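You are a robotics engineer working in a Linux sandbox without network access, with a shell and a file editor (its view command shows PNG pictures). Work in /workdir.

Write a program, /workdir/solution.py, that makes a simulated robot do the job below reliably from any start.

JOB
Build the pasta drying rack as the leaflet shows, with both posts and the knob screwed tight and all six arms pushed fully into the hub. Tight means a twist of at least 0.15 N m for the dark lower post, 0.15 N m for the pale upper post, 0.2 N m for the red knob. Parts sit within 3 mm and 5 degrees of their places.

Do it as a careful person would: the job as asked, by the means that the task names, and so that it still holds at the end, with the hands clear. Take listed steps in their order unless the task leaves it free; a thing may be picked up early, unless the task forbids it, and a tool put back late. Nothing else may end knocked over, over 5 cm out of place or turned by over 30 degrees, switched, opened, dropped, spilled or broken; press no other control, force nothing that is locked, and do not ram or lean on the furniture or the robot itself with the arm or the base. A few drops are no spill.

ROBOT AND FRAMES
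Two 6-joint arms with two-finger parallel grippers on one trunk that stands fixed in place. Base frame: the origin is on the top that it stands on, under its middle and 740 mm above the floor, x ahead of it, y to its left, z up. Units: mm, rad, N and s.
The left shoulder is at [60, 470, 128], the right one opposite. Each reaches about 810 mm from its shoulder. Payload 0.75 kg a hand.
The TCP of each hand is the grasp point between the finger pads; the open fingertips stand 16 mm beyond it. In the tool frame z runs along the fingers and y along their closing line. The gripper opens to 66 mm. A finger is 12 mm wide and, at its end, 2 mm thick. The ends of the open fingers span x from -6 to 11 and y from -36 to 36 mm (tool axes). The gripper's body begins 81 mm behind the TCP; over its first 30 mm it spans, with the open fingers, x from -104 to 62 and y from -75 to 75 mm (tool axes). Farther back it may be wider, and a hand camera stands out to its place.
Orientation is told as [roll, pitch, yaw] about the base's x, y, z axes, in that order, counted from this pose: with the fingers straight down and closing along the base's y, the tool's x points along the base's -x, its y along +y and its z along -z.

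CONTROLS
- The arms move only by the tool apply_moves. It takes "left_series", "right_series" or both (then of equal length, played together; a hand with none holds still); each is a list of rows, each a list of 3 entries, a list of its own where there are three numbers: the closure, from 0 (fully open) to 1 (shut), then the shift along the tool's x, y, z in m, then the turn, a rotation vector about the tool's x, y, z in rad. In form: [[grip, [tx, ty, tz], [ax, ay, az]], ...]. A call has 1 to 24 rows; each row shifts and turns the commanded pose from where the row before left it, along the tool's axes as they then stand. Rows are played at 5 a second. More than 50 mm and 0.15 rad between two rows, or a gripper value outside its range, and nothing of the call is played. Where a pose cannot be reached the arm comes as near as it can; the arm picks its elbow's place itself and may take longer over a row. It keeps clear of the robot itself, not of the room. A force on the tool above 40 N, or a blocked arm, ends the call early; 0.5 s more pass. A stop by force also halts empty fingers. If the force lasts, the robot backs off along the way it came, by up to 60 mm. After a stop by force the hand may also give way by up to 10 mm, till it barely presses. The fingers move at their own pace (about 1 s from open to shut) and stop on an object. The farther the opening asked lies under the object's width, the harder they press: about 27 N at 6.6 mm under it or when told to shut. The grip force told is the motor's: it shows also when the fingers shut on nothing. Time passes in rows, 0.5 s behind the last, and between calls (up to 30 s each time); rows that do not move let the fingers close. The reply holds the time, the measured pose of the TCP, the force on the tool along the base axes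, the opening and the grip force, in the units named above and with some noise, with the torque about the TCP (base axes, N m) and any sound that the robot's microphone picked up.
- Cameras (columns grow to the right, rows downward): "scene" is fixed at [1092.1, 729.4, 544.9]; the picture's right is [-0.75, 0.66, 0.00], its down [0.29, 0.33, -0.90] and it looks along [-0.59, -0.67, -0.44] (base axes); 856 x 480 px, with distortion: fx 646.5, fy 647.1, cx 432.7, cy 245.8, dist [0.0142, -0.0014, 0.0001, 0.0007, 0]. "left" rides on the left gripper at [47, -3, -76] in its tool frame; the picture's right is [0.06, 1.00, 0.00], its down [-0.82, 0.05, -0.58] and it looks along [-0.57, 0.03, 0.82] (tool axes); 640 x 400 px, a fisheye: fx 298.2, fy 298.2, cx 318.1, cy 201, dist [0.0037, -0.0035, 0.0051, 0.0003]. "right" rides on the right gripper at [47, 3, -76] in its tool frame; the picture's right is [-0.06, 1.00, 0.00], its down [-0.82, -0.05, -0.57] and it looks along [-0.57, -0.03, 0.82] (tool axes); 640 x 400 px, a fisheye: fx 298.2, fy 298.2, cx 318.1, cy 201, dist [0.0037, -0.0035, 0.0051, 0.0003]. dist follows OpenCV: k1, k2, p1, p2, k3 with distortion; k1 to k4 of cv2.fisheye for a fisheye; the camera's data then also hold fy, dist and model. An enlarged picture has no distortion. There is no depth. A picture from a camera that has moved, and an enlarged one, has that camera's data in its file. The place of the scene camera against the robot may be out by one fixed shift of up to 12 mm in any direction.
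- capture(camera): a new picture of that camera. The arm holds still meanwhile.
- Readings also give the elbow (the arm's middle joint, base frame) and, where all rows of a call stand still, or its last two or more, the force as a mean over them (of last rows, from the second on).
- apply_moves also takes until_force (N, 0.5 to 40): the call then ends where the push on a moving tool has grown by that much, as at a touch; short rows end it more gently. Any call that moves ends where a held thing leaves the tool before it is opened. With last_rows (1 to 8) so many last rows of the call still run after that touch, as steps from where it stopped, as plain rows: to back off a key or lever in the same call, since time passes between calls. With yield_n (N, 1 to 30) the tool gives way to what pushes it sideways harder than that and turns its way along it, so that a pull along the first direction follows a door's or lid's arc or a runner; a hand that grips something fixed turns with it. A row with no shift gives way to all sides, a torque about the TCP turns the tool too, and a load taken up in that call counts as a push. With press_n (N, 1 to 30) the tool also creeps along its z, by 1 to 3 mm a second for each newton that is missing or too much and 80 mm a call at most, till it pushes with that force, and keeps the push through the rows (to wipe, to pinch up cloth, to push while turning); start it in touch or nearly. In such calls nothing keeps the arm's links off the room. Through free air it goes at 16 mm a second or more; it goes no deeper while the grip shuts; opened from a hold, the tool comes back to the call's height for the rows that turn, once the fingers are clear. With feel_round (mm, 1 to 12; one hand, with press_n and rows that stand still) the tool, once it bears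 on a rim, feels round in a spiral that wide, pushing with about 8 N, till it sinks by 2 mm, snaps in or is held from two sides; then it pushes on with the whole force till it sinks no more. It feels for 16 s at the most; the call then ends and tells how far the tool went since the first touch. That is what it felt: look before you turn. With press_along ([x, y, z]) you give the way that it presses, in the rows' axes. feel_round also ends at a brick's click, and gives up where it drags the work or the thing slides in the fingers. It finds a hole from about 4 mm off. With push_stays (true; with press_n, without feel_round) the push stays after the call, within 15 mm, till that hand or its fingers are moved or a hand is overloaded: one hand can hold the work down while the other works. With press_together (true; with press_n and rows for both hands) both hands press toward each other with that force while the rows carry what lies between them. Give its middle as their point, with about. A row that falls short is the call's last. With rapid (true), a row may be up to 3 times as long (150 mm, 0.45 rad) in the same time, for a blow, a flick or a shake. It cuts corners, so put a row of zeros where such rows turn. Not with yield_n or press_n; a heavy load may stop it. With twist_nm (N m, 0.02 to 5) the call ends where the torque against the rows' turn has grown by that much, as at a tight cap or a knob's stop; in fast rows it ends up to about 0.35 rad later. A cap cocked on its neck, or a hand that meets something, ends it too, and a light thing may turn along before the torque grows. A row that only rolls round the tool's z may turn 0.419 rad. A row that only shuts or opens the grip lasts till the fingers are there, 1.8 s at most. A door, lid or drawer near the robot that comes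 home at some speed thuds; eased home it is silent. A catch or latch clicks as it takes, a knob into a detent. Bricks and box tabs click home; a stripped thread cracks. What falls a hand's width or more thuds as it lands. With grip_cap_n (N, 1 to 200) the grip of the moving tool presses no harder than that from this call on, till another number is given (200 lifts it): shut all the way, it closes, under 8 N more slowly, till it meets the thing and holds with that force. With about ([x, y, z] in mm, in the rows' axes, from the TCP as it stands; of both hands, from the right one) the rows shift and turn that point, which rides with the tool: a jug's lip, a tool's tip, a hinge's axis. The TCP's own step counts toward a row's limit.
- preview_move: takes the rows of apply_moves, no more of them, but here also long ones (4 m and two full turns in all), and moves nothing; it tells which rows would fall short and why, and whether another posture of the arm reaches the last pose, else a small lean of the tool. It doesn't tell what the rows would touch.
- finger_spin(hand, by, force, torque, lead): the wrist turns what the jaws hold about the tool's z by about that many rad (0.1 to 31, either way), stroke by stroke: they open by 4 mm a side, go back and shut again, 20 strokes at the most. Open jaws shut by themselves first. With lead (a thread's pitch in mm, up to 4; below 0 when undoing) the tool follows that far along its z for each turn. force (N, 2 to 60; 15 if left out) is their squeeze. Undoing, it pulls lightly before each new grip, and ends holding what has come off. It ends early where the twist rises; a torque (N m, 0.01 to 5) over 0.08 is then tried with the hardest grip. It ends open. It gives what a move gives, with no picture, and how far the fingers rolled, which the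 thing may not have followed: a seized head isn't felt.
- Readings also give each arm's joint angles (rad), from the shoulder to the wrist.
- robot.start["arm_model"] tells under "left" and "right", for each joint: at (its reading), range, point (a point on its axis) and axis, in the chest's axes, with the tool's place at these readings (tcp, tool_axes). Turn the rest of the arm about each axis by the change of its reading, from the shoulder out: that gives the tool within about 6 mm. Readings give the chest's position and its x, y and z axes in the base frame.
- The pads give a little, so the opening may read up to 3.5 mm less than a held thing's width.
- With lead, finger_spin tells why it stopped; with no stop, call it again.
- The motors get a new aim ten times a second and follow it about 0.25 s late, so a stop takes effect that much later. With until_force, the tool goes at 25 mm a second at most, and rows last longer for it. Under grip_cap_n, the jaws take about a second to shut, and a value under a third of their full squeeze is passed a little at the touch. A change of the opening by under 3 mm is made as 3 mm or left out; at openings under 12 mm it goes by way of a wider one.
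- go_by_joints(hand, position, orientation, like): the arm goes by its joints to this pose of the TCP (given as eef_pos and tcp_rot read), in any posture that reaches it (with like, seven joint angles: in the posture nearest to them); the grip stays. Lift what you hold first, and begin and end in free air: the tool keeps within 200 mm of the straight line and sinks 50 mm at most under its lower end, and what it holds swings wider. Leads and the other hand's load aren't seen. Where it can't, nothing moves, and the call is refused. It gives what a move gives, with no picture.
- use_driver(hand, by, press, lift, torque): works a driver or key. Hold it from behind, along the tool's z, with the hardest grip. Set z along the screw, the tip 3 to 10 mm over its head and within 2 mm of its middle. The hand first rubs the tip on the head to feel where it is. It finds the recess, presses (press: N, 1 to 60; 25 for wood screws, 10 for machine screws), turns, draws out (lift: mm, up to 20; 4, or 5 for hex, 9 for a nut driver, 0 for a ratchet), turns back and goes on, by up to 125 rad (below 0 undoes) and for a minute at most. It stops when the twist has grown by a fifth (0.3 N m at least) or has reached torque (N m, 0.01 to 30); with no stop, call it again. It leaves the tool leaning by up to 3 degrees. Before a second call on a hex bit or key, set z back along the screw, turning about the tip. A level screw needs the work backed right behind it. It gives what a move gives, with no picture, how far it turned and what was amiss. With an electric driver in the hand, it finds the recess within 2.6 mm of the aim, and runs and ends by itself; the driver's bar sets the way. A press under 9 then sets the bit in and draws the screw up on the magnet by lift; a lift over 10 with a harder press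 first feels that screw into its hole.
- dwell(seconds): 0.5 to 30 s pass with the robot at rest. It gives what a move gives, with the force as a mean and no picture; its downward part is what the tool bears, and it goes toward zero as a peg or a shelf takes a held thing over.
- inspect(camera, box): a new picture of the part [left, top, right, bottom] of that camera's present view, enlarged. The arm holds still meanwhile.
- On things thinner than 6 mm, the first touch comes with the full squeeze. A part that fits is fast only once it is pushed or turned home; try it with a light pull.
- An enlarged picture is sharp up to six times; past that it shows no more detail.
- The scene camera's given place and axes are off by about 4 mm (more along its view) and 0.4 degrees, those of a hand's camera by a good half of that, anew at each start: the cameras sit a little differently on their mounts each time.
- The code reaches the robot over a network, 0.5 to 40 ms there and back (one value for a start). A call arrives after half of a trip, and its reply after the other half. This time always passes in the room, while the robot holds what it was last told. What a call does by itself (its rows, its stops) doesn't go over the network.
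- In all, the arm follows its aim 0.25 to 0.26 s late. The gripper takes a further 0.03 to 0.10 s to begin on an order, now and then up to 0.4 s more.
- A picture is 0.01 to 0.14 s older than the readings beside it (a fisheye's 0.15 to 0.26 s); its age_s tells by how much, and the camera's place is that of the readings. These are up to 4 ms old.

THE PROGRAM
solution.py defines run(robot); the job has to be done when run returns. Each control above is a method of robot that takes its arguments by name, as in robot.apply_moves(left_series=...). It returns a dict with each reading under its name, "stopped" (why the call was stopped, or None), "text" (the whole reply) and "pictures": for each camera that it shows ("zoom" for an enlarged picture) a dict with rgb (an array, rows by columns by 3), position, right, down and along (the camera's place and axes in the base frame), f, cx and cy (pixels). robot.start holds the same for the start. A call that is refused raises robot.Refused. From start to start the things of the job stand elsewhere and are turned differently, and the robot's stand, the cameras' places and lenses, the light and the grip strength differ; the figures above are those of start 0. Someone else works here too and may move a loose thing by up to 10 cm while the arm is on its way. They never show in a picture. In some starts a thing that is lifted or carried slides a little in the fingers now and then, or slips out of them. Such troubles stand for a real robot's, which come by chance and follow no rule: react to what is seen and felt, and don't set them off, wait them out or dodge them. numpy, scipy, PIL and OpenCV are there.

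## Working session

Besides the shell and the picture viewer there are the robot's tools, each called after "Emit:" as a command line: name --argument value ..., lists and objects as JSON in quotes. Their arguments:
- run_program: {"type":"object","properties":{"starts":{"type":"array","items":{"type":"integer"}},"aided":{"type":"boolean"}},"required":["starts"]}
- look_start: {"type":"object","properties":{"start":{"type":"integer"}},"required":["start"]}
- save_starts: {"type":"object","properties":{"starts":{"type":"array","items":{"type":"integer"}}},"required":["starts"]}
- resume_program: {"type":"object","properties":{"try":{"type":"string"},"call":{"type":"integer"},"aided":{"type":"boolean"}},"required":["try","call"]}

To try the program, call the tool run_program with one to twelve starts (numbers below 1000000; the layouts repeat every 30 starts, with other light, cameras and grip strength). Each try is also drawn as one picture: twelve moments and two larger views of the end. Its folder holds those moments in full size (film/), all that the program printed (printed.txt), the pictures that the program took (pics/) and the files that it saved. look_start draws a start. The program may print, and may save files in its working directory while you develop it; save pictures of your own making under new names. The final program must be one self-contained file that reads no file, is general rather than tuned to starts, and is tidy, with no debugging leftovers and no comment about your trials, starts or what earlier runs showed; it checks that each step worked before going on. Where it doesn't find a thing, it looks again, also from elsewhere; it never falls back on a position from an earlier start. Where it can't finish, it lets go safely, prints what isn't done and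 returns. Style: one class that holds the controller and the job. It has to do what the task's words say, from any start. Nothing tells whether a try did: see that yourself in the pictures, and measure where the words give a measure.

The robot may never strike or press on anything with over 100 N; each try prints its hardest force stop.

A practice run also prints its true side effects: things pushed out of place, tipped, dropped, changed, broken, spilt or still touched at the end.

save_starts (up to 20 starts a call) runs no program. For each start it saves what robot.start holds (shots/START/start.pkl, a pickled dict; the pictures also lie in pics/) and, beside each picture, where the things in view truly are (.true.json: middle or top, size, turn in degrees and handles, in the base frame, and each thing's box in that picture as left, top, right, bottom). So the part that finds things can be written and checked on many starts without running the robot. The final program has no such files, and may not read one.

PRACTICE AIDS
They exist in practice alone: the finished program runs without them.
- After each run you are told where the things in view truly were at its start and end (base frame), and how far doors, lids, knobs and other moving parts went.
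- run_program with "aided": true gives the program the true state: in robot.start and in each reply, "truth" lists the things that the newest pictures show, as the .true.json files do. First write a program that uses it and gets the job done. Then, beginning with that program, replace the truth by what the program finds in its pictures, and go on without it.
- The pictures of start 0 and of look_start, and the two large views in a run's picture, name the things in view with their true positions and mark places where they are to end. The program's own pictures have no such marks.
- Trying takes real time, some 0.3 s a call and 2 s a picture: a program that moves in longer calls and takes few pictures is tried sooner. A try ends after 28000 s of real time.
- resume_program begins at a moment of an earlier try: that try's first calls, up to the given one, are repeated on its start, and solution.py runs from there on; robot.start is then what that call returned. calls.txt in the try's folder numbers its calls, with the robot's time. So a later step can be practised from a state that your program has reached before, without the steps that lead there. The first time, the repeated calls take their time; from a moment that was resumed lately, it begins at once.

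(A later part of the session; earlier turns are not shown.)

```bash
cd /workdir && cat src/k_robot.py src/l_look.py
```

```text
# ---------------------------------------------------------------- the controller and the job

FULL_OPENING = 66.0
FRICTION_BAND, SAG = rad([0.1, 0.95, 0.35, 0.1, 0.22, 0.1]), rad([0, -1.0, -0.2, 0, -0.1, 0])


class RackBuilder:
    """A step that cannot be done raises RuntimeError with the reason."""

    def __init__(self, robot):
        self.robot, self.belief = robot, make_belief()
        self.parts, self.fixtures, self.rack = [], [], []
        self.arms = self.left, self.right = [make_arm(name, robot.start) for name in ("left", "right")]
        for arm, other in zip(self.arms, self.arms[::-1]):
            arm.other, arm.load, arm.asked = other, None, FULL_OPENING
            arm.lead = SAG.copy()
            arm.joints = link(np.eye(4), self.belief, arm)
            self.belief.covariance[arm.joints.index, arm.joints.index] = np.diag(np.r_[JOINT_ERROR, JOINT_WANDER] ** 2)
        self.note_readings(robot.start)
        self.scene = self.make_camera("scene", [], np.eye(4), 9.0, 0.4)
        for arm in self.arms:
            arm.aim, arm.last_seen = arm.q.copy(), arm.q.copy()
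            arm.camera = self.make_camera(arm.name, [arm.joints], arm.read, 2.5, 0.25)
        things = [part(kind, link(np.eye(4), self.belief))
                  for kind in ["foot", "dark", "pale", "hub", "knob", "leaflet"] + ["tray"] * 2 + ["arm"] * 6]
        self.foot, self.dark, self.pale, self.hub, self.knob, self.leaflet = things[:6]
        self.trays, self.dowels = things[6:8], things[8:]

    # ------------------------------------------------------------ talking to the robot

    def call(self, name, **arguments):
        reply = getattr(self.robot, name)(**arguments)
        if "left_eef_pos" in reply:
            self.note_readings(reply)
        return reply

    def note_readings(self, reply):
        """The joint angles are told coarsely, so they are refined from the told pose of the tool."""
        for arm in self.arms:
            axes = Rotation.from_euler("xyz", reply[arm.name + "_tcp_rot"]).as_matrix() @ DOWN
            arm.read = pose(reply[arm.name + "_eef_pos"], axes)
            q = np.array(reply[arm.name + "_joint angles"])[JOINTS] * arm.sign
            slope, coarse = jacobian(arm, q), forward(arm, q)
            weight = np.r_[np.full(3, 1 / 0.15), np.full(3, 1 / 0.0006)]
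            miss = np.r_[arm.read[:3, 3] - coarse[:3, 3], rotvec(axes @ coarse[:3, :3].T)]
            rows = slope * weight[:, None]
            arm.q = q + np.linalg.solve(rows.T @ rows + np.eye(6) / 0.0005 ** 2, rows.T @ (miss * weight))
            arm.force = np.array(reply.get(arm.name + "_mean force", reply[arm.name + "_ft_force"]))
            arm.torque = np.array(reply[arm.name + "_torque"])
            arm.opening, arm.squeeze = reply[arm.name + "_opening"], reply[arm.name + "_grasp_force"]
            place_tool(arm.joints)
        self.place_parts()

    def place_parts(self):
        for body in self.parts + self.fixtures:
            body.at = chained(body.links)

    def play(self, paths, **options):
        """Plays a row for each set of joint aims in paths, a list of (arm, aims); returns why it stopped, or None."""
        count = max(len(path) for _, path in paths)
        paths = [(arm, list(path) + [path[-1]] * (count - len(path))) for arm, path in paths]
        for first in range(0, count, 24):
            series = {}
            for arm, path in paths:
                rows, before = [], forward(arm, arm.aim)
                for q in path[first:first + 24]:
                    after = forward(arm, q)
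                    step = inv(before) @ after
                    rows.append([1 - arm.asked / FULL_OPENING, (step[:3, 3] / 1000).tolist(), rotvec(step).tolist()])
                    before, arm.aim = after, np.array(q)
                series[arm.name + "_series"] = rows
            reply = self.call("apply_moves", **series, **options)
            if reply["stopped"]:
                for arm, _ in paths:
                    arm.aim = arm.q.copy()
                return reply["stopped"]
        return None

    def set_fingers(self, arm, opening):
        arm.asked = float(np.clip(opening, 0, FULL_OPENING))
        self.play([(arm, [arm.aim])])

    def take_bearings(self, arm):
        """Gives the arm an absolute aim, since rows only count from the last one."""
        aim = arm.q + arm.lead
        tool = forward(arm, aim)
        self.call("go_by_joints", hand=arm.name, position=tool[:3, 3].tolist(),
                  orientation=Rotation.from_matrix(tool[:3, :3] @ DOWN).as_euler("xyz").tolist(),
                  like=np.insert(aim * arm.sign, 2, 0.0).tolist())
        arm.aim = aim

    # ------------------------------------------------------------ moving soft joints exactly

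    @staticmethod
    def paced(arm, q, waypoints, stride):
        """Joint angles from q through the waypoints, at most stride mm apart and within a row's turn."""
        rows = []
        for goal in waypoints:
            tools = [forward(arm, q + (goal - q) * s) for s in np.linspace(0, 1, 5)]
            shift = max(norm(b[:3, 3] - a[:3, 3]) for a, b in zip(tools, tools[1:])) * 4
            angle = max(norm(rotvec(inv(a) @ b)) for a, b in zip(tools, tools[1:])) * 4
            n = int(max(1, np.ceil(shift / stride), np.ceil(angle / min(0.135, stride / 100))))
            rows += [q + (goal - q) * (i + 1) / n for i in range(n)]
            q = goal
        return rows

    def glide(self, moves, stride=30.0, **options):
        """Takes the readings through waypoints, given as a list of (arm, waypoints). Each joint's aim leads it by its
        friction, and by an offset that is learnt from where the joints come to rest."""
        paths, lessons = [], []
        for arm, waypoints in moves:
            aims, q, way = [], arm.q, np.zeros(6)
            for goal in self.paced(arm, q, waypoints, stride):
                way = np.where(np.abs(goal - q) > 2e-4, np.sign(goal - q), way)
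                aims.append(goal + arm.lead + way * FRICTION_BAND)
                q = goal
            paths.append((arm, self.paced(arm, arm.aim, aims, 45.0) + [aims[-1]] * 2
                          + [aims[-1] - 0.7 * way * FRICTION_BAND]))
            lessons.append((arm, q, np.abs(way) * np.where(np.abs(q - arm.q) > 0.05, 0.6, 0.45)))
        stopped = self.play(paths, **options)
        for arm, goal, gain in lessons if not stopped else ():
            arm.lead = arm.lead + gain * np.clip(goal - arm.q, -0.02, 0.02)
        return stopped

    def settle(self, arm, tool, within=0.9, point=(0, 0, 0)):
        """Corrects the arm till a point of the tool lies within so many mm of its goal, with the tool about true.
        As each joint that moves adds some scatter, only those that matter are moved."""
        marks = point + np.array([np.zeros(3), -50 * EZ, 30 * EX])
        goal = self.solved(arm, tool)
        for attempt in range(8):
            misses = apply(tool, marks) - apply(arm.joints.at, marks)
            miss = max(norm(misses[0]), 1.4 * norm(misses[1:] - misses[0], axis=1).max())
            if miss < within or attempt == 7:
                return miss
            slope = jacobian(arm, arm.q)
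            slope[:3] += np.cross(slope[3:].T, arm.joints.at[:3, :3] @ point).T
            slope[3:] *= 70
            wanted, best = slope @ (goal - arm.q), None
            for chosen in (np.flatnonzero([mask >> j & 1 for j in range(6)]) for mask in range(1, 64)):
                step = np.zeros(6)
                step[chosen] = np.linalg.lstsq(slope[:, chosen], wanted, rcond=None)[0]
                cost = norm(slope @ step - wanted) ** 2 + 0.04 * len(chosen) + (norm(arm.q + step - goal) / 0.02) ** 2
                best = (cost, step) if best is None or cost < best[0] else best
            if self.glide([(arm, [arm.q + best[1]])], 10.0):
                raise RuntimeError(f"the {arm.name} arm was stopped")

    @staticmethod
    def solved(arm, tool):
        q, cost = joints_for(arm, tool)
        if not np.isfinite(cost).all():
            raise RuntimeError(f"the {arm.name} arm cannot reach its goal")
        return q

    def line(self, arm, tool):
        """Joint waypoints that take the tool straight to a pose."""
        start = arm.joints.at
        count = int(norm(tool[:3, 3] - start[:3, 3]) / 8 + norm(rotvec(inv(start) @ tool)) / 0.08) + 1
        return list(self.solved(arm, np.array([blend(start, tool, (i + 1) / count) for i in range(count)])))

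    def relax(self, arm):
        """Lets the arm stop pressing on what it touches."""
        self.glide([(arm, [arm.q])])

    def slide(self, arm, tool, stride=10.0, within=None, point=(0, 0, 0)):
        if self.glide([(arm, self.line(arm, tool))], stride):
            raise RuntimeError(f"the {arm.name} arm was stopped")
        if within:
            self.settle(arm, tool, within, point)

    # ------------------------------------------------------------ keeping clear of things

    def clearances(self, arm, postures, opening=None, load=None, without=(), beside=None):
        """For each posture the least room (mm) that the arm and its load, given as (kind, hold), have. The other arm
        counts as it stands, or in all the postures given as beside."""
        clouds, margins = zip(*(arm_points(arm, q, arm.opening if opening is None else opening) for q in postures))
        points, margin = np.array(clouds), margins[0]
        if load is not None:
            carried = apply(load[1], skin(load[0]))
            points = np.concatenate([points, [apply(true_pose(arm, q), carried) for q in postures]], axis=1)
            margin = np.r_[margin, np.zeros(len(carried))]
        room = points[..., 2].copy()
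        for body in self.parts + self.fixtures:
            if body is not arm.load and not any(body is b for b in without):
                near = norm(points - middle(body), axis=-1) < bound(body.kind) + 90
                room[near] = np.minimum(room[near], distance(body, points[near]))
        others, other_margins = zip(*(arm_points(arm.other, q, arm.other.opening if beside is None else 54)
                                      for q in ([arm.other.q] if beside is None else beside)))
        others, other_margin = np.vstack(others), np.concatenate(other_margins)
        for radius in np.unique(other_margin):
            room = np.minimum(room, cKDTree(others[other_margin == radius]).query(points, distance_upper_bound=110)[0] - radius - 3)
        return (room - margin).min(1)

    @staticmethod
    def raised(arm, q, height, inward=0.0):
        """The posture with the tool that much higher, and drawn in as far as the arm's reach demands."""
        tool = shifted(forward(arm, q), EZ * height)
        back = -heading(q[0])
        for step in np.arange(inward, inward + 300, 15):
            lifted, spare = inverse(arm, shifted(tool, back * step))
            if spare > 6 or height == inward == 0:
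                break
        lifted[3::2] = q[3::2] + wrap(lifted[3::2] - q[3::2])
        return np.clip(lifted, arm.limits[:, 0] + 0.06, arm.limits[:, 1] - 0.06)

    def way_out(self, arm, q, opening, load, room):
        """Postures from q, straight back along the fingers or up, till the hand is in free air (or just q)."""
        tool = true_pose(arm, q)
        for way in (-tool[:3, 2], unit(EZ - tool[:3, 2]), EZ)[::-1 if load else 1]:
            postures, costs = joints_for(arm, np.array([shifted(tool, way * length) for length in range(12, 121, 12)]))
            postures = [q, *postures[np.isfinite(np.cumsum(costs)) & (np.abs(postures - q).max(1) < 1.0)]]
            gaps = self.clearances(arm, postures, opening, load)
            end = np.argmax(gaps > room)
            if gaps[end] > room and gaps[:end + 1].min() > min(gaps[0], 4) - 1:
                return postures[:end + 1]
        return [q]

    def route(self, arm, goal, room=16.0):
        """Joint waypoints to the goal that keep clear of everything, or None."""
        load = arm.load and (arm.load.kind, arm.load.links[-1].at)
        opening = arm.opening if load else arm.asked
        out, back = (self.way_out(arm, q, opening, load, room) for q in (arm.q, goal))
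        start, end = out[-1], back[-1]
        ends = self.clearances(arm, [start, end], opening, load)
        lifts = [(0, 0), (40, 0), (90, 0), (160, 0), (60, 90), (230, 40), (150, 150), (300, 120)]
        pairs = sorted(((a, b) for a in lifts for b in lifts), key=lambda pair: sum(pair[0]) + sum(pair[1]))
        for between in ([], [self.home(arm)]):
            for first, last in pairs:
                way = [self.raised(arm, start, *first), *between, self.raised(arm, end, *last), end]
                way = [q for q, before in zip(way, [start] + way) if np.abs(q - before).max() > 1e-5] or [end]
                postures = self.paced(arm, start, way, 18.0)
                places = np.array([forward(arm, q)[:3, 3] for q in [start] + postures])
                gone = np.cumsum(norm(np.diff(places, axis=0), axis=1))
                needed = np.minimum(room, np.minimum(ends[0] + 0.1 * gone, ends[1] + 0.1 * (gone[-1] - gone)) - 1.5)
                if all((self.clearances(arm, postures[k::3], opening, load) >= needed[k::3]).all()
                       for k in range(min(3, len(postures)))):
                    return out[1:] + way + back[-2::-1]
        return None

    def travel(self, arm, goal, room=16.0):
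        way = self.route(arm, goal, room)
        if way is None:
            raise RuntimeError(f"the {arm.name} arm finds no free way")
        if self.glide([(arm, way)], 25.0 if arm.load else 36.0):
            raise RuntimeError(f"the {arm.name} arm was stopped on its way")

    @staticmethod
    def home(arm):
        return inverse(arm, pose([290, 520 * arm.side, 250], turn(-EY * rad(10)) @ DOWN))[0]

    def park(self, arm):
        if np.abs(arm.q - self.home(arm)).max() > 0.08:
            self.travel(arm, self.home(arm))

    # ------------------------------------------------------------ looking

    def make_camera(self, name, carriers, carrier_pose, shift, tilt):
        lens = make_view(self.robot.start["pictures"][name])
        mount = link(inv(carrier_pose) @ lens.told, self.belief)
        blur(mount, shift, tilt)
        return Record(name=name, links=carriers + [mount], lens=lens, table=table_colour(lens))

    def picture(self, camera, points=None, border=6.0):
        """A camera's whole picture, or an enlarged one of the points with a border (mm); None if they are out of it."""
        if points is None:
            view = make_view(self.call("capture", camera=camera.name)["pictures"][camera.name])
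            if camera.table is None:
                camera.table = table_colour(view)
        else:
            box = self.box_round(camera, points, border)
            if box is None:
                return None
            view = make_view(self.call("inspect", camera=camera.name, box=box)["pictures"]["zoom"])
        view.links = camera.links
        return read_picture(view, self.scene.table if camera.table is None else camera.table)

    @staticmethod
    def box_round(camera, points, border):
        lens, at = camera.lens, chained(camera.links)
        pixels = project(lens, at, points)
        shown = in_picture(lens, pixels) & (unit(points - at[:3, 3]) @ at[:3, 2] > 0.55)
        if shown.mean() < 0.15:
            return None
        size = np.array(lens.rgb.shape[1::-1], float)
        low, high = pixels[shown].min(0), pixels[shown].max(0)
        extent = high - low + 2 * border * lens.focal / np.median(norm(points[shown] - at[:3, 3], axis=1))
        if lens.model == "fisheye":
            extent = np.full(2, np.clip(extent.max(), 100, 340))
        else:
            extent = size * np.clip((extent / size).max(), 1 / 6, 1)
        corner = np.clip((low + high - extent) / 2, 0, size - extent)
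        return np.r_[corner, corner + extent].round().astype(int).tolist()

    def look(self, bodies, views):
        """Fits the bodies to the views, leaving out those that the views contradict; returns those that were seen."""
        for arm in self.arms:
            let_wander(arm.joints, 0.95 * np.exp(-norm((arm.q - arm.last_seen) * [1, 1, 1, 1, 1, 0.3]) / 0.7))
            arm.last_seen = arm.q.copy()
        for camera in (self.scene, self.left.camera, self.right.camera):
            blur(camera.links[-1], 0.04, 0.005)
        views, bodies = [view for view in views if view is not None], list(bodies)
        state = snapshot(self.belief)
        while bodies and views:
            fit(self.belief, views, bodies, self.parts + self.fixtures)
            doubted = [b for b in bodies if not confirmed(b) and b.support[:, 1].max() >= 14]
            if not doubted:
                return [b for b in bodies if confirmed(b)]
            worst = min(doubted, key=lambda b: b.support[:, 0].sum() / (b.support[:, 1].sum() + 40))
            bodies = [b for b in bodies if b is not worst]
            restore(self.belief, state)
            self.place_parts()
        return []

    def sees(self, body, views, with_them=()):
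        return any(b is body for b in self.look([body, *with_them], views))

    def calibrate_mount(self, arm):
        """The fingertips in the hand's own picture tell where its camera sits."""
        fingers = [part("finger", arm.joints, link(pose([0, side * arm.opening / 2, 0], np.diag([1, side, 1]))))
                   for side in (-1, 1)]
        tips = np.vstack([apply(finger.at, FINGERTIP) for finger in fingers])
        return len(self.look(fingers, [self.picture(arm.camera, tips)])) == 2

    def find(self, body, swept, others=(), tries=8):
        """Seeks a thing wherever it may rest in the swept views; the other views help to check it."""
        self.forget(body)
        known, views = self.parts + self.fixtures, [view for view in [*swept, *others] if view is not None]
        state, best = snapshot(self.belief), (0.0, None)
        for at in guesses([view for view in swept if view is not None], body.kind, known, tries):
            reset(body.links[0], at)
            body.at = at
            allow_for_rest(body, 10.0)
            fit(self.belief, views, [body], known)
            good, shown = body.support.sum(0)
            gain, points = np.sum([colour_gain(view, body, known) for view in views], axis=0)
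            score = good / (shown + 10) * gain / (points + 10)
            free = all(distance(other, middle(body)) > 2 for other in known if other.kind != "tray" or body.kind == "tray")
            if confirmed(body) and free and good > 0.5 * shown and score > max(best[0], 0.35):
                best = (score, snapshot(self.belief))
            restore(self.belief, state)
            self.place_parts()
        if best[1] is not None:
            restore(self.belief, best[1])
            self.remember(body)
        body.score = best[0]
        return best[1] is not None

    def remember(self, body):
        (self.parts if body.kind in NAMES else self.fixtures).append(body)
        self.place_parts()

    def forget(self, body):
        body.links = body.links[-1:]
        self.parts, self.fixtures = ([b for b in things if b is not body] for things in (self.parts, self.fixtures))

    def knows(self, body):
        return any(b is body for b in self.parts + self.fixtures)

    def add_body(self, kind, at, shift, tilt):
        body = part(kind, link(at, self.belief))
        blur(body.links[0], shift, tilt)
        self.remember(body)
        return body

    def lookouts(self, arm):
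        """Postures from which a hand's camera overlooks its half of the table."""
        places = [(340, 420, 250, 0, -10), (410, 300, 235, -60, -12), (500, 470, 220, -120, 12), (400, 400, 215, 45, 0)]
        return [inverse(arm, pose([x, y * arm.side, z], turn(EZ * rad(yaw * arm.side)) @ turn(EY * rad(pitch)) @ DOWN))[0]
                for x, y, z, yaw, pitch in places]

    def far_views(self):
        """The scene camera's enlarged pictures of the whole table."""
        return [self.picture(self.scene, np.array([[x, y, z] for x in (300, 690) for y in stretch for z in (0, 110)], float))
                for stretch in ((130, 480), (-170, 170), (-480, -130))]

    def survey(self):
        """Finds everything on the table. Seeing the same things from all sides also tells each arm's errors."""
        for arm in self.arms:
            self.take_bearings(arm)
            self.calibrate_mount(arm)
            self.park(arm)
        whole, far = self.picture(self.scene), self.far_views()
        landmarks = [self.foot, *self.trays, self.leaflet]
        for body in landmarks:
            self.find(body, [whole], far)
        for arm in self.arms:
            for index, q in enumerate(self.lookouts(arm)):
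                self.travel(arm, q)
                view = self.picture(arm.camera)
                trays = [b for b in self.trays if self.knows(b) and b.at[1, 3] * arm.side > 0]
                self.look(trays + [b for b in self.parts if index > 0 and (b.kind != "arm" or index > 1)], [view])
                for body in landmarks[:3] + [self.dark, self.hub, self.knob, self.pale] * (index > 0):
                    if not self.knows(body):
                        self.find(body, [view], far)
                for tray in trays * (index == 1):
                    self.lay_dowels(tray, [view, *far])
            self.park(arm)
        if self.find(self.leaflet, [whole], far):
            self.left.leaflet = self.right.leaflet = self.leaflet

    def lay_dowels(self, tray, views):
        """Expects a wooden arm in each of a tray's cradles."""
        dowels = [b for b in self.dowels if not self.knows(b)][:3]
        for x, dowel in zip(CRADLES_X, dowels):
            reset(dowel.links[0], pose([x, 0, CRADLE_Z], frame(EY, EZ)))
            blur(dowel.links[0], (1.0, 5.0, 0.3), (0.2, 0.2, 0.7))
            dowel.links = tray.links + dowel.links
            self.remember(dowel)
        self.look(dowels, views)
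```

```bash
cd /workdir && cat src/n_handle.py src/p_rack.py
```

```text
    # ------------------------------------------------------------ taking and setting down

    def plan_grasp(self, arm, body, goals, goal_costs=0.0, rise=15):
        """The easiest free grasp of a part that also brings it to one of the goal poses, or None."""
        poses, widths, costs = (np.array(column) for column in zip(*grasps(body)))
        tools = body.at @ poses
        costs = costs + np.max([joints_for(arm, t)[1] for t in (tools, backed(tools, 45), lifted(tools, 25))], axis=0)
        usable = np.flatnonzero(np.isfinite(costs))
        if not len(usable):
            return None
        ends = goals[None] @ poses[usable, None]
        later = np.maximum(joints_for(arm, ends)[1], joints_for(arm, lifted(ends, rise))[1]) + goal_costs
        total = costs[usable] + later.min(1)
        for i in np.argsort(total)[:min(250, np.isfinite(total).sum())]:
            g = usable[i]
            opening = self.free_opening(arm, body, tools[g], widths[g])
            if opening and self.free_goal(arm, ends[i], later[i], widths[g] + 14, [body], 4) is not None:
                return Record(arm=arm, pose=poses[g], width=widths[g], opening=opening, cost=total[i])
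        return None

    def free_opening(self, arm, body, tool, width):
        """An opening with which the fingers can get to a grasp and close there without meeting anything, or None."""
        way, best = joints_for(arm, np.array([backed(tool, length) for length in (0, 8, 18, 30, 45)]))[0], None
        for gap in np.minimum(width + np.arange(0, 25, 6), FULL_OPENING):
            if self.clearances(arm, way[:1], gap, without=[body])[0] < 1.4:
                break
            if gap > width + 5 and self.clearances(arm, way, gap).min() > 1.4:
                best = gap
        return best if best and best >= min(width + 12, FULL_OPENING) else None

    def free_goal(self, arm, tools, costs, opening, without, most=40):
        """The index of the cheapest of the tool poses at which the hand is clear and can draw back, or None."""
        for i in np.argsort(costs)[:min(most, np.isfinite(costs).sum())]:
            way = joints_for(arm, np.array([tools[i], backed(tools[i], 20)]))[0]
            if self.clearances(arm, way, opening, without=without).min() > 2.0:
                return i
        return None

    def near_view(self, arm, *bodies):
        return self.picture(arm.camera, np.vstack([apply(b.at, skin(b.kind)) for b in bodies]), 14.0)

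    def far_view(self, *bodies):
        return self.picture(self.scene, np.vstack([apply(b.at, skin(b.kind)) for b in bodies]), 14.0)

    def unsettle(self, body, shift, turn_by):
        """Allows for a loose part having been shifted and turned on what it rests on."""
        lying = abs(body.at[2, 2]) < 0.9
        blur(body.links[-1], (shift, shift, 0.1), (0.1, 0.1, turn_by * (lying or body.kind == "hub")), about=middle(body))

    def grip(self, body, grasp):
        """Closes the fingers on a part; tells whether they hold it."""
        arm = grasp.arm
        arm.asked = grasp.opening
        self.travel(arm, self.solved(arm, backed(body.at @ grasp.pose, 45)))
        for gap, doubt in ((14, 4.0), (0, 1.0)):
            self.unsettle(body, doubt, doubt)
            if not self.sees(body, [self.near_view(arm, body)]):
                self.unsettle(body, 5.0, 3.0)
                if not self.sees(body, [self.picture(arm.camera), self.far_view(body)]):
                    self.slide(arm, backed(arm.joints.at, 45 - 2 * gap))
                    return False
            self.slide(arm, backed(body.at @ grasp.pose, gap), 8.0, 1.2)
        self.set_fingers(arm, 0.0)
        if not grasp.width - 5 < arm.opening < grasp.width + 3:
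            self.set_fingers(arm, grasp.opening)
            self.slide(arm, backed(arm.joints.at, 45))
            return False
        return True

    def attach(self, arm, body):
        """The closing fingers centre a part between them and turn its axis parallel to the pads."""
        hold, own = inv(arm.joints.at) @ body.at, body.links[-1]
        axis = hold[:3, 2]
        pinched = hold[:3, 3] - axis * (hold[:3, 3] @ axis)
        hold = shifted(turned(hold, swing(axis, unit(axis * [1, 0, 1])), pinched), -EY * pinched[1])
        reset(own, hold)
        blur(own, (1.2, 0.4, 1.2), (1.0, 2.0, 1.0), about=np.zeros(3))
        body.links, arm.load = [arm.joints, own], body
        self.place_parts()

    def holds(self, arm):
        return arm.load is not None and arm.opening > 5.0

    def release(self, arm, opening, parent=None):
        """Opens the fingers; the part stays where it is, on its own or as a part of the parent."""
        body, own = arm.load, arm.load.links[-1]
        reset(own, body.at if parent is None else inv(parent.at) @ body.at)
        body.links, arm.load = [own] if parent is None else [*parent.links, own], None
        self.set_fingers(arm, opening)

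    def look_at_load(self, arm, with_them=()):
        """Measures how a part sits in the fingers, in which it may have slid."""
        body = arm.load
        for shift, tilt in ((0.7, 1.0), (5.0, 8.0)):
            blur(body.links[-1], (shift, 0.1, shift), (0.2 * tilt, tilt, 0.2 * tilt), about=np.zeros(3))
            if with_them:
                blur(self.foot.links[0], (shift, shift, 0.05), (0.03, 0.03, 0))
            if self.sees(body, [self.near_view(arm, body), self.far_view(body)], with_them):
                return True
        return False

    def put_down(self, arm, goals, goal_costs):
        """Sets the load down at the handiest of the goal poses; tells whether it got there."""
        body, width = arm.load, arm.opening
        if not self.look_at_load(arm):
            return False
        tools = goals @ inv(body.links[-1].at)
        costs = np.maximum(joints_for(arm, tools)[1], joints_for(arm, lifted(tools, 15))[1]) + goal_costs
        best = self.free_goal(arm, tools, costs, width + 14, [body])
        if best is None:
            raise RuntimeError(f"there is no free place for the {NAMES[body.kind]}")
        self.travel(arm, self.solved(arm, lifted(tools[best], 15)))
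        if not self.look_at_load(arm):
            return False
        tool = goals[best] @ inv(body.links[-1].at)
        self.slide(arm, lifted(tool, 4), 5.0, 1.2)
        self.lower(arm, lifted(tool, -2.5))
        self.release(arm, width + 18)
        reset(body.links[-1], goals[best])
        self.unsettle(body, 3.0, 4.0)
        self.slide(arm, backed(arm.joints.at, 45), 8.0)
        return True

    def lower(self, arm, tool, stride=2.5, times=1):
        """Slides toward a pose against some resistance, harder each time, but learns nothing lasting from that."""
        lead = arm.lead
        for _ in range(times):
            self.slide(arm, tool, stride)
        arm.lead = lead

    # ------------------------------------------------------------ the place of the rack

    def site_cost(self, site):
        """How awkward the work on a rack at this site would be."""
        costs = [ease_at(arm, site + np.outer(heights, EZ)) for arm, heights in ((self.left, (200, 290)), (self.right, (100, 300)))]
        spokes = [ease_at(arm, [site + EZ * 227 + heading(rad(a) * arm.side) * 115 for a in (10, 60)]) for arm in self.arms]
        return np.minimum(np.r_[costs, spokes], 25).sum() + 6 * np.exp(-self.foot_room(site) / 15)

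    def foot_room(self, site):
        """The gap between a foot at this site and the nearest thing that is not part of the rack."""
        gaps = [tray_distance(apply(inv(b.at), site)) if b.kind == "tray" else distance(b, site + EZ * 12)
                for b in self.parts + self.fixtures if not any(b is own for own in self.rack)]
        return min(gaps + [700 - site[0]]) - SPAN["foot"][2]

    def best_sites(self):
        """Sites to which the foot has a free straight way, the best first, with what is gained by going there."""
        here = self.foot.at[:3, 3]
        room = min(self.foot_room(here) - 1, 10)
        sites = [site for site in np.mgrid[350:540:20, -120:121:20, 0:1].reshape(3, -1).T + EZ * here[2]
                 if min(self.foot_room(here + (site - here) * s) for s in np.linspace(0.1, 1, 10)) > room]
        now = self.site_cost(here)
        return sorted(((now - self.site_cost(site), site) for site in sites), key=lambda pair: -pair[0])

    def place_foot(self):
        """Draws the foot by its stud to where both hands can work on the rack."""
        for _ in range(5):
            self.locate(self.foot)
            choices = [(gain, site) for gain, site in self.best_sites() if gain > 1.5]
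            plans = (self.plan_drag(site) for _, site in choices[:8] + choices[8::6])
            plan = next((plan for plan in plans if plan is not None), None)
            if plan is None:
                return
            self.drag(*plan)

    def plan_drag(self, site):
        way = site - self.foot.at[:3, 3]
        options = [(arm, tool, cost) for arm in self.arms for tool, _, cost in grasps(self.foot)]
        totals = [cost + joints_for(arm, np.array([backed(self.foot.at @ tool, 45)] + [
            shifted(self.foot.at @ tool, way * s) for s in np.linspace(0, 1, 6)]))[1].max() for arm, tool, cost in options]
        for i in np.argsort(totals)[:min(40, np.isfinite(totals).sum())]:
            arm, tool = options[i][0], self.foot.at @ options[i][1]
            ends = [backed(end, length) for end in (tool, shifted(tool, way)) for length in (0, 20, 45)]
            path = [shifted(tool, way * s) for s in np.linspace(0, 1, 8)]
            if (self.clearances(arm, joints_for(arm, np.array(ends[:3]))[0], 30).min() > 1.0
                    and self.clearances(arm, joints_for(arm, np.array(path + ends[3:]))[0], 30, without=self.rack).min() > 3):
                return Record(arm=arm, pose=options[i][1], width=8, opening=30), site
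        return None

    def drag(self, grasp, site):
        arm, foot = grasp.arm, self.foot
        if self.grip(foot, grasp):
            start, way = arm.joints.at, site - foot.at[:3, 3]
            self.lower(arm, shifted(start, way), 8.0, 3)
            self.relax(arm)
            moved = (arm.joints.at - start)[:3, 3] * [1, 1, 0]
            self.set_fingers(arm, grasp.opening)
            reset(foot.links[0], shifted(foot.at, moved))
            blur(foot.links[0], (6, 6, 0.5), (0.15, 0.15, 0))
            self.place_parts()
            self.slide(arm, backed(lifted(arm.joints.at, 3), 40))
            self.sees(foot, [self.near_view(arm, foot), self.far_view(foot)])
        self.park(arm)

    # ------------------------------------------------------------ stacking and screwing

    def look_at_rack(self, arm, shift=1.5, with_them=()):
        """Measures the rack's upper end anew, together with what is held over it."""
        stack = [b for b in self.rack if b.kind != "arm"][-3:]
        for doubt in (shift, 4 * shift + 5):
            blur(self.foot.links[0], (doubt, doubt, 0.05), (0.03, 0.03, 0))
            top = apply(stack[-1].at, [0, 0, SPAN[stack[-1].kind][1]])
            window = top + np.array([[x, y, z] for x in (-22, 22) for y in (-22, 22) for z in (-60, 35)])
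            seen = self.look([*stack, *with_them], [self.picture(arm.camera, window), self.picture(self.scene, window)])
            if any(b is own for b in seen for own in stack):
                return seen
        return []

    def height_over_seat(self, body):
        return (inv(self.foot.at) @ body.at)[2, 3] - SEATS[body.kind][0]

    def set_on_stud(self, arm):
        """Lowers the load onto the rack's stud and lets go of it there; tells whether that was done."""
        body = arm.load
        seat, tip = SEATS[body.kind]
        rest = seat + THREAD_LENGTH * (body.kind != "hub")
        hold = body.links[-1]
        goals = spun(self.foot.at, 48)
        tools = lifted(goals, rest) @ inv(hold.at)
        costs = np.maximum(joints_for(arm, tools)[1], joints_for(arm, lifted(tools, tip + 16 - rest))[1])
        best = self.free_goal(arm, tools, costs, arm.opening + 14, [body])
        if best is None:
            return False
        axes = (inv(self.foot.at) @ goals[best])[:3, :3]

        def tool_at(height):
            return self.foot.at @ pose(EZ * height, axes) @ inv(hold.at)

        self.travel(arm, self.solved(arm, tool_at(tip + 16)))
        for _ in range(4):
            for height in (tip + 5, tip + 3):
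                if not self.holds(arm) or not self.look_at_load(arm, self.rack):
                    return False
                self.slide(arm, tool_at(height), 5.0, 0.7, hold.at[:3, 3])
            say('hover', (inv(self.foot.at) @ body.at)[:3, 3], np.degrees(body.at[:2, 2]))
            self.lower(arm, tool_at(rest - 3))
            if not self.look_at_load(arm, self.rack):
                return False
            say('down', (inv(self.foot.at) @ body.at)[:3, 3], np.degrees(body.at[:2, 2]), arm.force)
            if self.height_over_seat(body) < rest - seat + 2.5:
                break
            self.slide(arm, lifted(arm.joints.at, tip + 8 - seat - self.height_over_seat(body)), 4.0)
        else:
            return False
        self.release(arm, arm.opening + 20, self.foot)
        reset(hold, pose(EZ * rest, turn(swing(hold.at[:3, 2], EZ)) @ hold.at[:3, :3]))
        blur(hold, (0.3, 0.3, 1.5), (0.4, 0.4, 3 * (body.kind == "hub")))
        self.rack.append(body)
        self.place_parts()
        self.slide(arm, backed(arm.joints.at, 25), 8.0)
        return True

    def plan_stroke(self, body):
        """The arm and the tool poses, from the part's collar, of the best clockwise stroke."""
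        height, width = COLLARS[body.kind]
        collar, options = pose(apply(body.at, EZ * height)), []
        for arm in self.arms:
            q, costs = joints_for(arm, collar @ CONES)
            for t, up in np.ndindex(costs.shape[:2]):
                usable = costs[t, up] < 5.5
                if usable.sum() > 4:
                    usable[usable] = self.clearances(arm, q[t, up, usable], width + 24, without=[body]) > 5
                joined = usable & np.roll(usable, 1) & (np.abs(q[t, up] - np.roll(q[t, up], 1, 0)).max(1) < 0.5)
                for first in np.flatnonzero(usable & ~joined):
                    steps = (first + np.arange(36)) % 36
                    steps = steps[:1 + np.argmin(np.r_[joined[steps[1:]], False])]
                    options.append(((len(steps) - 1) / (1 + TILTS[t] / 40), arm, CONES[t, up, steps]))
        worth, arm, tools = max(options, key=lambda option: option[0], default=(0, None, None))
        if worth < 2:
            raise RuntimeError(f"no hand can turn the {NAMES[body.kind]}")
        return arm, tools

    def hold_foot(self, arm, beside):
        """Presses a fingertip on the foot, clear of the other arm's postures; tells whether a way was found."""
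        places = [pose(self.foot.at[:3, 3] + heading(rad(a) * arm.side) * 52 + EZ * 25) for a in range(40, 181, 20)]
        tools = (np.array(places)[:, None] @ backed(CONES[2:].reshape(-1, 4, 4), 13)).reshape(-1, 4, 4)
        tilts = np.arccos(-tools[:, 2, 2])
        costs = np.maximum(joints_for(arm, lifted(tools, -15))[1], joints_for(arm, lifted(tools, 25))[1]) + 2 * tilts ** 2
        order = np.argsort(costs)[:min(300, np.isfinite(costs).sum())]
        for some in np.array_split(order, 15) if len(order) > 15 else ():
            room = np.min([self.clearances(arm, joints_for(arm, lifted(tools[some], z))[0], 0, None, [self.foot], beside)
                           for z in (0, 25)], axis=0)
            if room.max() > 11:
                tool = tools[some[np.argmax(room > 11)]]
                self.set_fingers(arm, 0.0)
                self.travel(arm, self.solved(arm, lifted(tool, 22)))
                self.slide(arm, lifted(tool, 6), 8.0, 3.0)
                self.lower(arm, lifted(tool, -16), 5.0)
                return True
        return False

    def screw_tight(self, body):
        """Turns a part, stroke by stroke, till it goes down no more and the fingers have slipped on it."""
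        height, width = COLLARS[body.kind]
        arm, stroke = self.plan_stroke(body)
        say('stroke', arm.name, len(stroke), np.degrees(np.arccos(-stroke[0][2, 2])))

        def tools():
            return pose(apply(body.at, EZ * height)) @ stroke

        self.park(arm.other)
        arm.asked = width + 24
        self.travel(arm, self.solved(arm, backed(tools()[0], 12)))
        held = self.hold_foot(arm.other, self.solved(arm, tools())[::2])
        say('held', held, arm.other.force, arm.other.joints.at[:3, 3])
        angle, gap = 10.0 * (len(stroke) - 1), np.inf
        for turned_so_far in np.arange(0, 2 * THREAD_ANGLE, angle):
            blur(body.links[-1], (0.1, 0.1, 1.0), (0.1, 0.1, 0))
            self.look_at_rack(arm)
            gap, before = self.height_over_seat(body), gap
            say('gap', gap, self.foot.at[:3, 3], body.links[-1].at[:2, 3], np.degrees(body.links[-1].at[:2, 2]))
            if turned_so_far > THREAD_ANGLE and gap < 1.8 and before - gap < 0.4 * PITCH * angle / 360:
                break
            self.slide(arm, tools()[0], 6.0, 2.0)
            self.set_fingers(arm, 0.0)
            lead = arm.lead
            self.glide([(arm, list(self.solved(arm, tools()[1:])))], 12.0)
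            arm.lead = lead
            say('  end', arm.joints.at[:3, 3] - tools()[-1][:3, 3], 'T', arm.torque, 'F', arm.force, arm.opening)
            self.set_fingers(arm, width + 24)
            self.glide([(arm, list(self.solved(arm, tools()[::-1])))], 20.0)
        else:
            raise RuntimeError(f"the {NAMES[body.kind]} does not go down its thread")
        if held:
            self.slide(arm.other, lifted(arm.other.joints.at, 25), 6.0)
            self.park(arm.other)
        self.park(arm)

    def locate(self, body):
        self.unsettle(body, 3.0, 3.0)
        self.sees(body, [self.far_view(body)])

    def fetch(self, body, goals):
        plans = [self.plan_grasp(arm, body, goals) for arm in self.arms]
        grasp = min((plan for plan in plans if plan), key=lambda plan: plan.cost)
        say('grasp', grasp.arm.name, grasp.cost, grasp.width, grasp.opening, np.degrees(np.arccos(-grasp.pose[2, 2])), inv(grasp.pose)[:3, 3], (body.at @ grasp.pose)[2, :3])
        self.park(grasp.arm.other)
        if not self.grip(body, grasp):
            raise RuntimeError('no grip')
        self.attach(grasp.arm, body)
        self.slide(grasp.arm, lifted(grasp.arm.joints.at, 25), 5.0)
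        self.look_at_load(grasp.arm)
        return grasp.arm
```

```bash
cd /workdir && cat src/g_find.py; cat tools/hooks.py tools/build.py tools/lg.py tools/fake.py exp/common.py exp/e12.py exp/e13.py; ls runs
```

```text
# ---------------------------------------------------------------- finding things on the table

# The stretch of the table (x from, x to, y to either side) in which each kind is sought.
GROUNDS = {"foot": (330, 680, 280), "tray": (400, 640, 480), "leaflet": (220, 380, 240)}
TABLE = (170, 674, 476)


def resting_poses(kind):
    """The poses in which a thing can rest on the table, with its middle over the origin."""
    low, high, _ = SPAN[kind]
    if kind in ("tray", "leaflet"):
        return [pose(r=turn(EZ * rad(a))) for a in (range(-42, 43, 6) if kind == "tray" else range(-20, 21, 4))]
    spins = [turn(EZ * rad(a)) for a in (range(0, 60, 15) if kind == "hub" else [0])]
    poses = [pose(r=r) for r in spins if kind != "arm"]
    if kind in ("knob", "hub"):
        poses += [pose(EZ * high, r @ DOWN) for r in spins]
    if kind != "foot":
        height, step = {"dark": (16.5, 12), "pale": (14.2, 10), "knob": (17, 30), "hub": (30, 20), "arm": (6, 6)}[kind]
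        for way in (heading(rad(a)) for a in range(0, 180 if kind == "arm" else 360, step)):
            poses.append(pose(EZ * height - way * (low + high) / 2, frame(way, EZ)))
    return poses


def floor_under(bodies, point):
    return max([TRAY_FLOOR for b in bodies if b.kind == "tray" and tray_distance(apply(inv(b.at), point)) < 0], default=0.0)


def allow_for_rest(body, shift):
    """Makes a newly found thing as unsure as its way of resting leaves it."""
    upright = abs(body.at[2, 2]) > 0.9
    spin = 0 if upright and body.kind not in ("hub", "tray", "leaflet") else 5
    lift = 5.0 if not upright else 0.8 if body.kind == "leaflet" else 0.3
    blur(body.links[-1], (shift, shift, lift), (lift, lift, spin), about=middle(body))


def unclaimed(view, kind, known):
    """The chance of a kind's colour at each pixel, but for where known things of that colour or the leaflet are."""
    chance, camera = view.chance[COLOUR_OF[kind]].copy(), chained(view.links)
    for body in known:
        if COLOUR_OF[body.kind] == COLOUR_OF[kind] or body.kind == "leaflet":
            edge = apply(body.at, outline(body.kind, apply(inv(body.at), camera[:3, 3]), 6.0).point)
            if (unit(edge - camera[:3, 3]) @ camera[:3, 2]).min() > 0.1:
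                hull = cv2.convexHull(project(view, camera, edge).round().astype(np.int32))
                cv2.fillConvexPoly(chance, hull, 0.15)
    return chance


def sweep(view, kind, known):
    """Lays a kind's outline, in each resting pose, wherever a view shows its colour. Returns (score, pose) pairs."""
    camera, chance = chained(view.links), unclaimed(view, kind, known)
    start, end, side = GROUNDS.get(kind, TABLE)
    cell, step = 56.0, 0.8 * min(THICKNESS[kind], 10)
    shifts = np.mgrid[-cell / 2:cell / 2:step, -cell / 2:cell / 2:step, 0:1].reshape(3, -1).T
    poses, found = resting_poses(kind), []
    for place in np.mgrid[start:end + cell / 2:cell, -side:side + cell / 2:cell, 0:1].reshape(3, -1).T:
        place = place + EZ * floor_under(known, place) * (kind not in GROUNDS)
        centres = project(view, camera, place + shifts + EZ * 15)
        tinted = sample(chance, centres) * in_picture(view, centres) > 0.5
        if unit(place - camera[:3, 3]) @ camera[:3, 2] < 0.4 or tinted.sum() * step ** 2 < 130:
            continue
        for at in (shifted(rest, place) for rest in poses):
            body = part(kind, link(at))
            seen = visible_outline(view, body, [body], 9.0)
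            if seen is None or seen.share < 0.3:
                continue
            seen = thinned(seen, 40)
            world = apply(at, seen.point)
            pixel = project(view, camera, world)
            slopes = [(project(view, camera, world + 14 * e) - project(view, camera, world - 14 * e)) / 28 for e in (EX, EY)]
            at_shifts = pixel + np.tensordot(shifts[:, :2], np.array(slopes), 1)
            depth = seen.normal * max(0.6 * min(THICKNESS[kind], 10) * seen.scale, 1.5)
            gain = (sample(chance, at_shifts - depth) - sample(chance, at_shifts + depth)) * in_picture(view, at_shifts)
            score = gain.sum(1) / max(len(pixel), 20)
            found.append((score.max(), shifted(at, shifts[score.argmax()])))
    return [pair for pair in found if pair[0] > 0.18]


def guesses(views, kind, known, count):
    """The likeliest different poses of a thing of this kind."""
    best = []
    for _, at in sorted((pair for view in views for pair in sweep(view, kind, known)), key=lambda pair: -pair[0]):
        if len(best) < count and all(norm(at[:3, 3] - old[:3, 3]) > min(0.5 * bound(kind), 25) or at[:3, 2] @ old[:3, 2] < 0.85
                                     for old in best):
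            best.append(at)
    return best


def colour_gain(view, body, known):
    """By how much a body's colour is likelier just within its outline than just beyond, and over how many points."""
    seen = visible_outline(view, body, [body, *known])
    if seen is None:
        return 0.0, 0
    use = seen.rim & (seen.material != "steel")
    depth = seen.normal[use] * max(2.5 * seen.scale, 2.0)
    within, beyond = (material_chance(view, seen.material[use], seen.pixel[use] + side * depth) for side in (-1, 1))
    return float((within - beyond).sum()), use.sum()
import time,traceback,pickle,os
np.set_printoptions(precision=2,suppress=True,linewidth=220)
LOG=[]; TXT=open('log.txt','w'); BASE=[0]; KEEP_PICS=False; OVERLAY=False
def say(*a):
    print('[%d]'%(len(LOG)+BASE[0]),*[('%.2f'%x if isinstance(x,float) else x) for x in a],file=TXT); TXT.flush()
_call=RackBuilder.call
def call(self,name,**kw):
    r=_call(self,name,**kw)
    d={k:v for k,v in r.items() if k not in('pictures',)}; d['call']=name; d['kw']=kw; d['n']=len(LOG)+1+BASE[0]
    d['aim']=[a.aim.copy() for a in self.arms]; d['q']=[a.q.copy() for a in self.arms]; d['lead']=[a.lead.copy() for a in self.arms]
    if KEEP_PICS: d['pics']=r.get('pictures')
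    LOG.append(d); self.reply={k:v for k,v in r.items() if k!='pictures'}
    if r.get('stopped'): say('  STOP',r['stopped'])
    for k in r:
        if 'sound' in k or 'hear' in k: say('  SOUND',k,r[k])
    return r
RackBuilder.call=call
_look=RackBuilder.look
def look(self,bodies,views):
    views=[v for v in views if v is not None]; before=[b.at.copy() for b in bodies]; tools=[a.joints.at.copy() for a in self.arms]
    t=time.time(); r=_look(self,bodies,views); n=len(LOG)+BASE[0]
    say('  look %.1fs'%(time.time()-t),' '.join('%s%s%s'%(b.kind,'+' if any(b is x for x in r) else '-',getattr(b,'support',np.zeros(0)).astype(int).tolist())+('%s'%(b.at[:3,3]-p[:3,3]).round(1) if len(bodies)<4 else '') for b,p in zip(bodies,before)).replace(', ','/') if len(bodies)<6 else '%d of %d'%(len(r),len(bodies)),'tool',*['%.1f'%norm(a.joints.at[:3,3]-p[:3,3]) for a,p in zip(self.arms,tools)])
    if OVERLAY and views:
        ims=[draw(v,chained(v.links),[b for b in bodies]) for v in views]; ims=[cv2.resize(i,(int(i.shape[1]*560/i.shape[0]),560)) for i in ims]
        cv2.imwrite('look_%04d.jpg'%n,np.hstack(ims),[1,85])
    return r
RackBuilder.look=look
def checkpoint(c,name):
    r=c.robot; c.robot=None; n=len(LOG)+BASE[0]; pickle.dump((n,c.__dict__),open('state_%s.pkl'%name,'wb')); c.robot=r; say('CHECKPOINT',name,n)
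def resumed(robot,path):
    c=RackBuilder.__new__(RackBuilder); BASE[0],d=pickle.load(open(path,'rb')); c.__dict__.update(d); c.robot=robot; return c
def truth(c,cam='scene'):
    T=c.call('capture',camera=cam).get('truth',[]); T=T['things'] if isinstance(T,dict) else T
    return T
def tell(c,*words):
    say('truth',[(t['name'],t['centre'],t['yaw'],t['tilt']) for t in truth(c) if any(w in t['name'] for w in words)])
def run(robot):
    t=time.time()
    try: main(robot)
    except Exception: say(traceback.format_exc()); print(traceback.format_exc()[-300:])
    say('real',time.time()-t); pickle.dump(LOG,open('log.pkl','wb'))
# usage: build.py exp.py [upto]  -> solution.py = library + dev hooks + experiment
import sys; sys.path.insert(0,'/workdir/tools'); import dv
src=dv.source(sys.argv[2] if len(sys.argv)>2 else 'y')
out=src+'\n'+open('/workdir/tools/draw.py').read()+'\n'+open('/workdir/tools/hooks.py').read()+'\n'+open('/workdir/exp/common.py').read()+'\n'+open(sys.argv[1]).read()
compile(out,'s','exec'); open('/workdir/solution.py','w').write(out)
import sys,time,copy; sys.path.insert(0,'/workdir/tools'); import dv; dv.load(globals()); exec(open('tools/draw.py').read()); exec(open('tools/fake.py').read())
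def state(path):
    c=RackBuilder.__new__(RackBuilder); n,d=pickle.load(open(path,'rb')); c.__dict__.update(d); return c
def log(run): return pickle.load(open(f'runs/{run}/log.pkl','rb'))
# offline builder with true bodies (no robot)
import pickle,json
class FakeRobot:
    def __init__(s,n): s.start=pickle.load(open(f'/workdir/shots/{n}/start.pkl','rb'))
LEAF={8:(300,18,-1),9:(271,-73,4),10:(289,-55,6),11:(300,103,5),17:(309,26,2)}
def fake(n):
    c=RackBuilder(FakeRobot(n)); T=alltruth(n)
    for b in truth_bodies(T): c.add_body(b.kind,b.at,0,0)
    for t in T:
        if 'leaflet' in t['name']:
            R=turn(EZ*rad(wrap(t['yaw']-90,180))); c.add_body('leaflet',pose(np.r_[t['centre'][:2],0]+R[:,0]*96.5,R),0,0)
    if n in LEAF and not any(b.kind=='leaflet' for b in c.fixtures): c.add_body('leaflet',pose([*LEAF[n][:2],0],turn(EZ*rad(LEAF[n][2]))),0,0)
    for side in (1,-1):
        D=sorted([b for b in c.parts if b.kind=='arm' and b.at[1,3]*side>0],key=lambda b:b.at[0,3])
        if len(D)==3 and not any(b.kind=='tray' and b.at[1,3]*side>0 for b in c.fixtures):
            x=unit((D[2].at-D[0].at)[:3,3]*[1,1,0]); c.add_body('tray',pose(D[1].at[:3,3]*[1,1,0]-46*x,frame(EZ,x)),0,0)
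    for k in ('foot','dark','hub','knob','pale','leaflet'):
        for b in c.parts+c.fixtures:
            if b.kind==k: setattr(c,k,b)
    c.trays=[b for b in c.fixtures if b.kind=='tray']; c.dowels=[b for b in c.parts if b.kind=='arm']
    for a in c.arms: a.q=c.home(a); place_tool(a.joints); a.leaflet=c.leaflet
    return c,T
def get(c,kind): return [b for b in c.parts+c.fixtures if b.kind==kind][0]
def topview(c,extra=(),size=0.42):
    im=np.full((int(800*size),int(1300*size),3),255,'u1'); f=lambda p:(int((650-p[1])*size),int((800-p[0])*size))
    for a in c.arms: cv2.circle(im,f(a.shoulder),int(50*size),(0,0,0),1); cv2.circle(im,f(a.shoulder),int(485*size),(200,200,200),1)
    for b in c.fixtures:
        P=np.array([(-140,-110,0),(140,-110,0),(140,110,0),(-140,110,0)]) if b.kind=='tray' else np.array([(0,-210,0),(0,210,0),(-193,210,0),(-193,-210,0)])
        cv2.polylines(im,[np.array([f(p) for p in apply(b.at,P)])],True,(200,100,0) if b.kind=='tray' else (0,150,0),1)
    for b in c.parts:
        if b.kind=='arm': cv2.line(im,f(apply(b.at,[0,0,-70])),f(apply(b.at,[0,0,70])),(0,150,220),2)
        else: cv2.circle(im,f(b.at[:3,3]),int(SPAN[b.kind][2]*size),(0,0,200),1)
    for p,col in extra: cv2.circle(im,f(p),2,col,-1)
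    return im
def from_truth(c,robot,rng=np.random.default_rng(0)):
    T=robot.start['truth']; T=T['things'] if isinstance(T,dict) else T
    for b in truth_bodies(T):
        at=shifted(b.at,np.r_[rng.normal(0,1,2),0])
        c.add_body(b.kind,at,(6,6,0.3),(0.1,0.1,2 if b.kind in('arm','hub','tray') else 0))
    for side in (1,-1):
        D=sorted([b for b in c.parts if b.kind=='arm' and b.at[1,3]*side>0],key=lambda b:b.at[0,3])
        if len(D)==3 and not any(b.kind=='tray' and b.at[1,3]*side>0 for b in c.fixtures):
            x=unit((D[2].at-D[0].at)[:3,3]*[1,1,0]); c.add_body('tray',pose(D[1].at[:3,3]*[1,1,0]-46*x,frame(EZ,x)),(6,6,0.3),(0.1,0.1,2))
    for t in T:
        if 'leaflet' in t['name']:
            R=turn(EZ*rad(wrap(t['yaw']-90,180))); c.add_body('leaflet',pose(np.r_[t['centre'][:2],0]+R[:,0]*96.5,R),0,0)
    return T
def report(c):
    for a in c.arms: say(a.name,'off',np.degrees(a.joints.errors[:6]),'wan',np.degrees(a.joints.errors[6:]),'sd',np.degrees(np.sqrt(np.diag(c.belief.covariance)[a.joints.index][:6])),'mount',a.camera.links[-1].at[:3,3])
def get(c,kind): return [b for b in c.parts if b.kind==kind][0]
def prelude(robot):
    c=RackBuilder(robot); T=from_truth(c,robot)
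    for a in c.arms: c.take_bearings(a); c.calibrate_mount(a); c.park(a)
    things=c.parts+[b for b in c.fixtures if b.kind=='tray']
    V=[c.picture(c.scene,np.array([[x,y,z] for x in(330,690) for y in ys for z in (0,60)],float)) for ys in ((130,450),(-130,130),(-450,-130))]
    c.look(things,V)
    for a in c.arms:
        for q in c.lookouts(a): c.travel(a,q); c.look(things,[c.picture(a.camera)])
        c.park(a)
    report(c); return c

def tt(c,word):
    t=[t for t in truth(c) if word in t['name']]
    return [(x['centre'],x['yaw'],x['tilt'],x['foot_top_z']) for x in t]
def st(c,a,*w): say(*w,'tool',a.joints.at[:3,3],'z',a.joints.at[:3,2],'q6 %.2f'%a.q[5],'F',a.force,'T',a.torque,'open',a.opening,a.squeeze)
OVERLAY=True
def main(robot):
    c=RackBuilder(robot); c.survey(); report(c); say([(b.kind,b.at[:3,3].round().tolist()) for b in c.parts+c.fixtures]); checkpoint(c,'survey')
    c.rack=[c.foot]; c.place_foot(); say(c.foot.at[:3,3],tt(c,'foot')); checkpoint(c,'foot')
    for b in (c.dark,):
        c.locate(b); a=c.fetch(b,spun(lifted(c.foot.at,SEATS[b.kind][0]+6))); say(c.set_on_stud(a)); checkpoint(c,b.kind+'_set')
        c.screw_tight(b); say(tt(c,b.kind),tt(c,'foot')); checkpoint(c,b.kind)
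OVERLAY=True
def main(robot):
    c=resumed(robot,'/workdir/runs/015_start0/state_dark_set.pkl')
    c.screw_tight(c.dark); say(tt(c,'dark'),tt(c,'foot')); checkpoint(c,'dark')
    for b in (c.pale,):
        c.locate(b); a=c.fetch(b,spun(lifted(c.foot.at,SEATS[b.kind][0]+6))); say(c.set_on_stud(a)); say(tt(c,b.kind),tt(c,'dark')); checkpoint(c,b.kind+'_set')
002_start1
003_start0
004_start0
005_start0
005_start1
005_start7
006_start0
006_start2
007_start7
008_start7
009_start7
010_start7
011_start15
012_start15
013_start15
014_start0
014_start10
014_start13
014_start16
014_start18
014_start4
014_start5
014_start8
015_start0
016_start0
017_start0
018_start0
```

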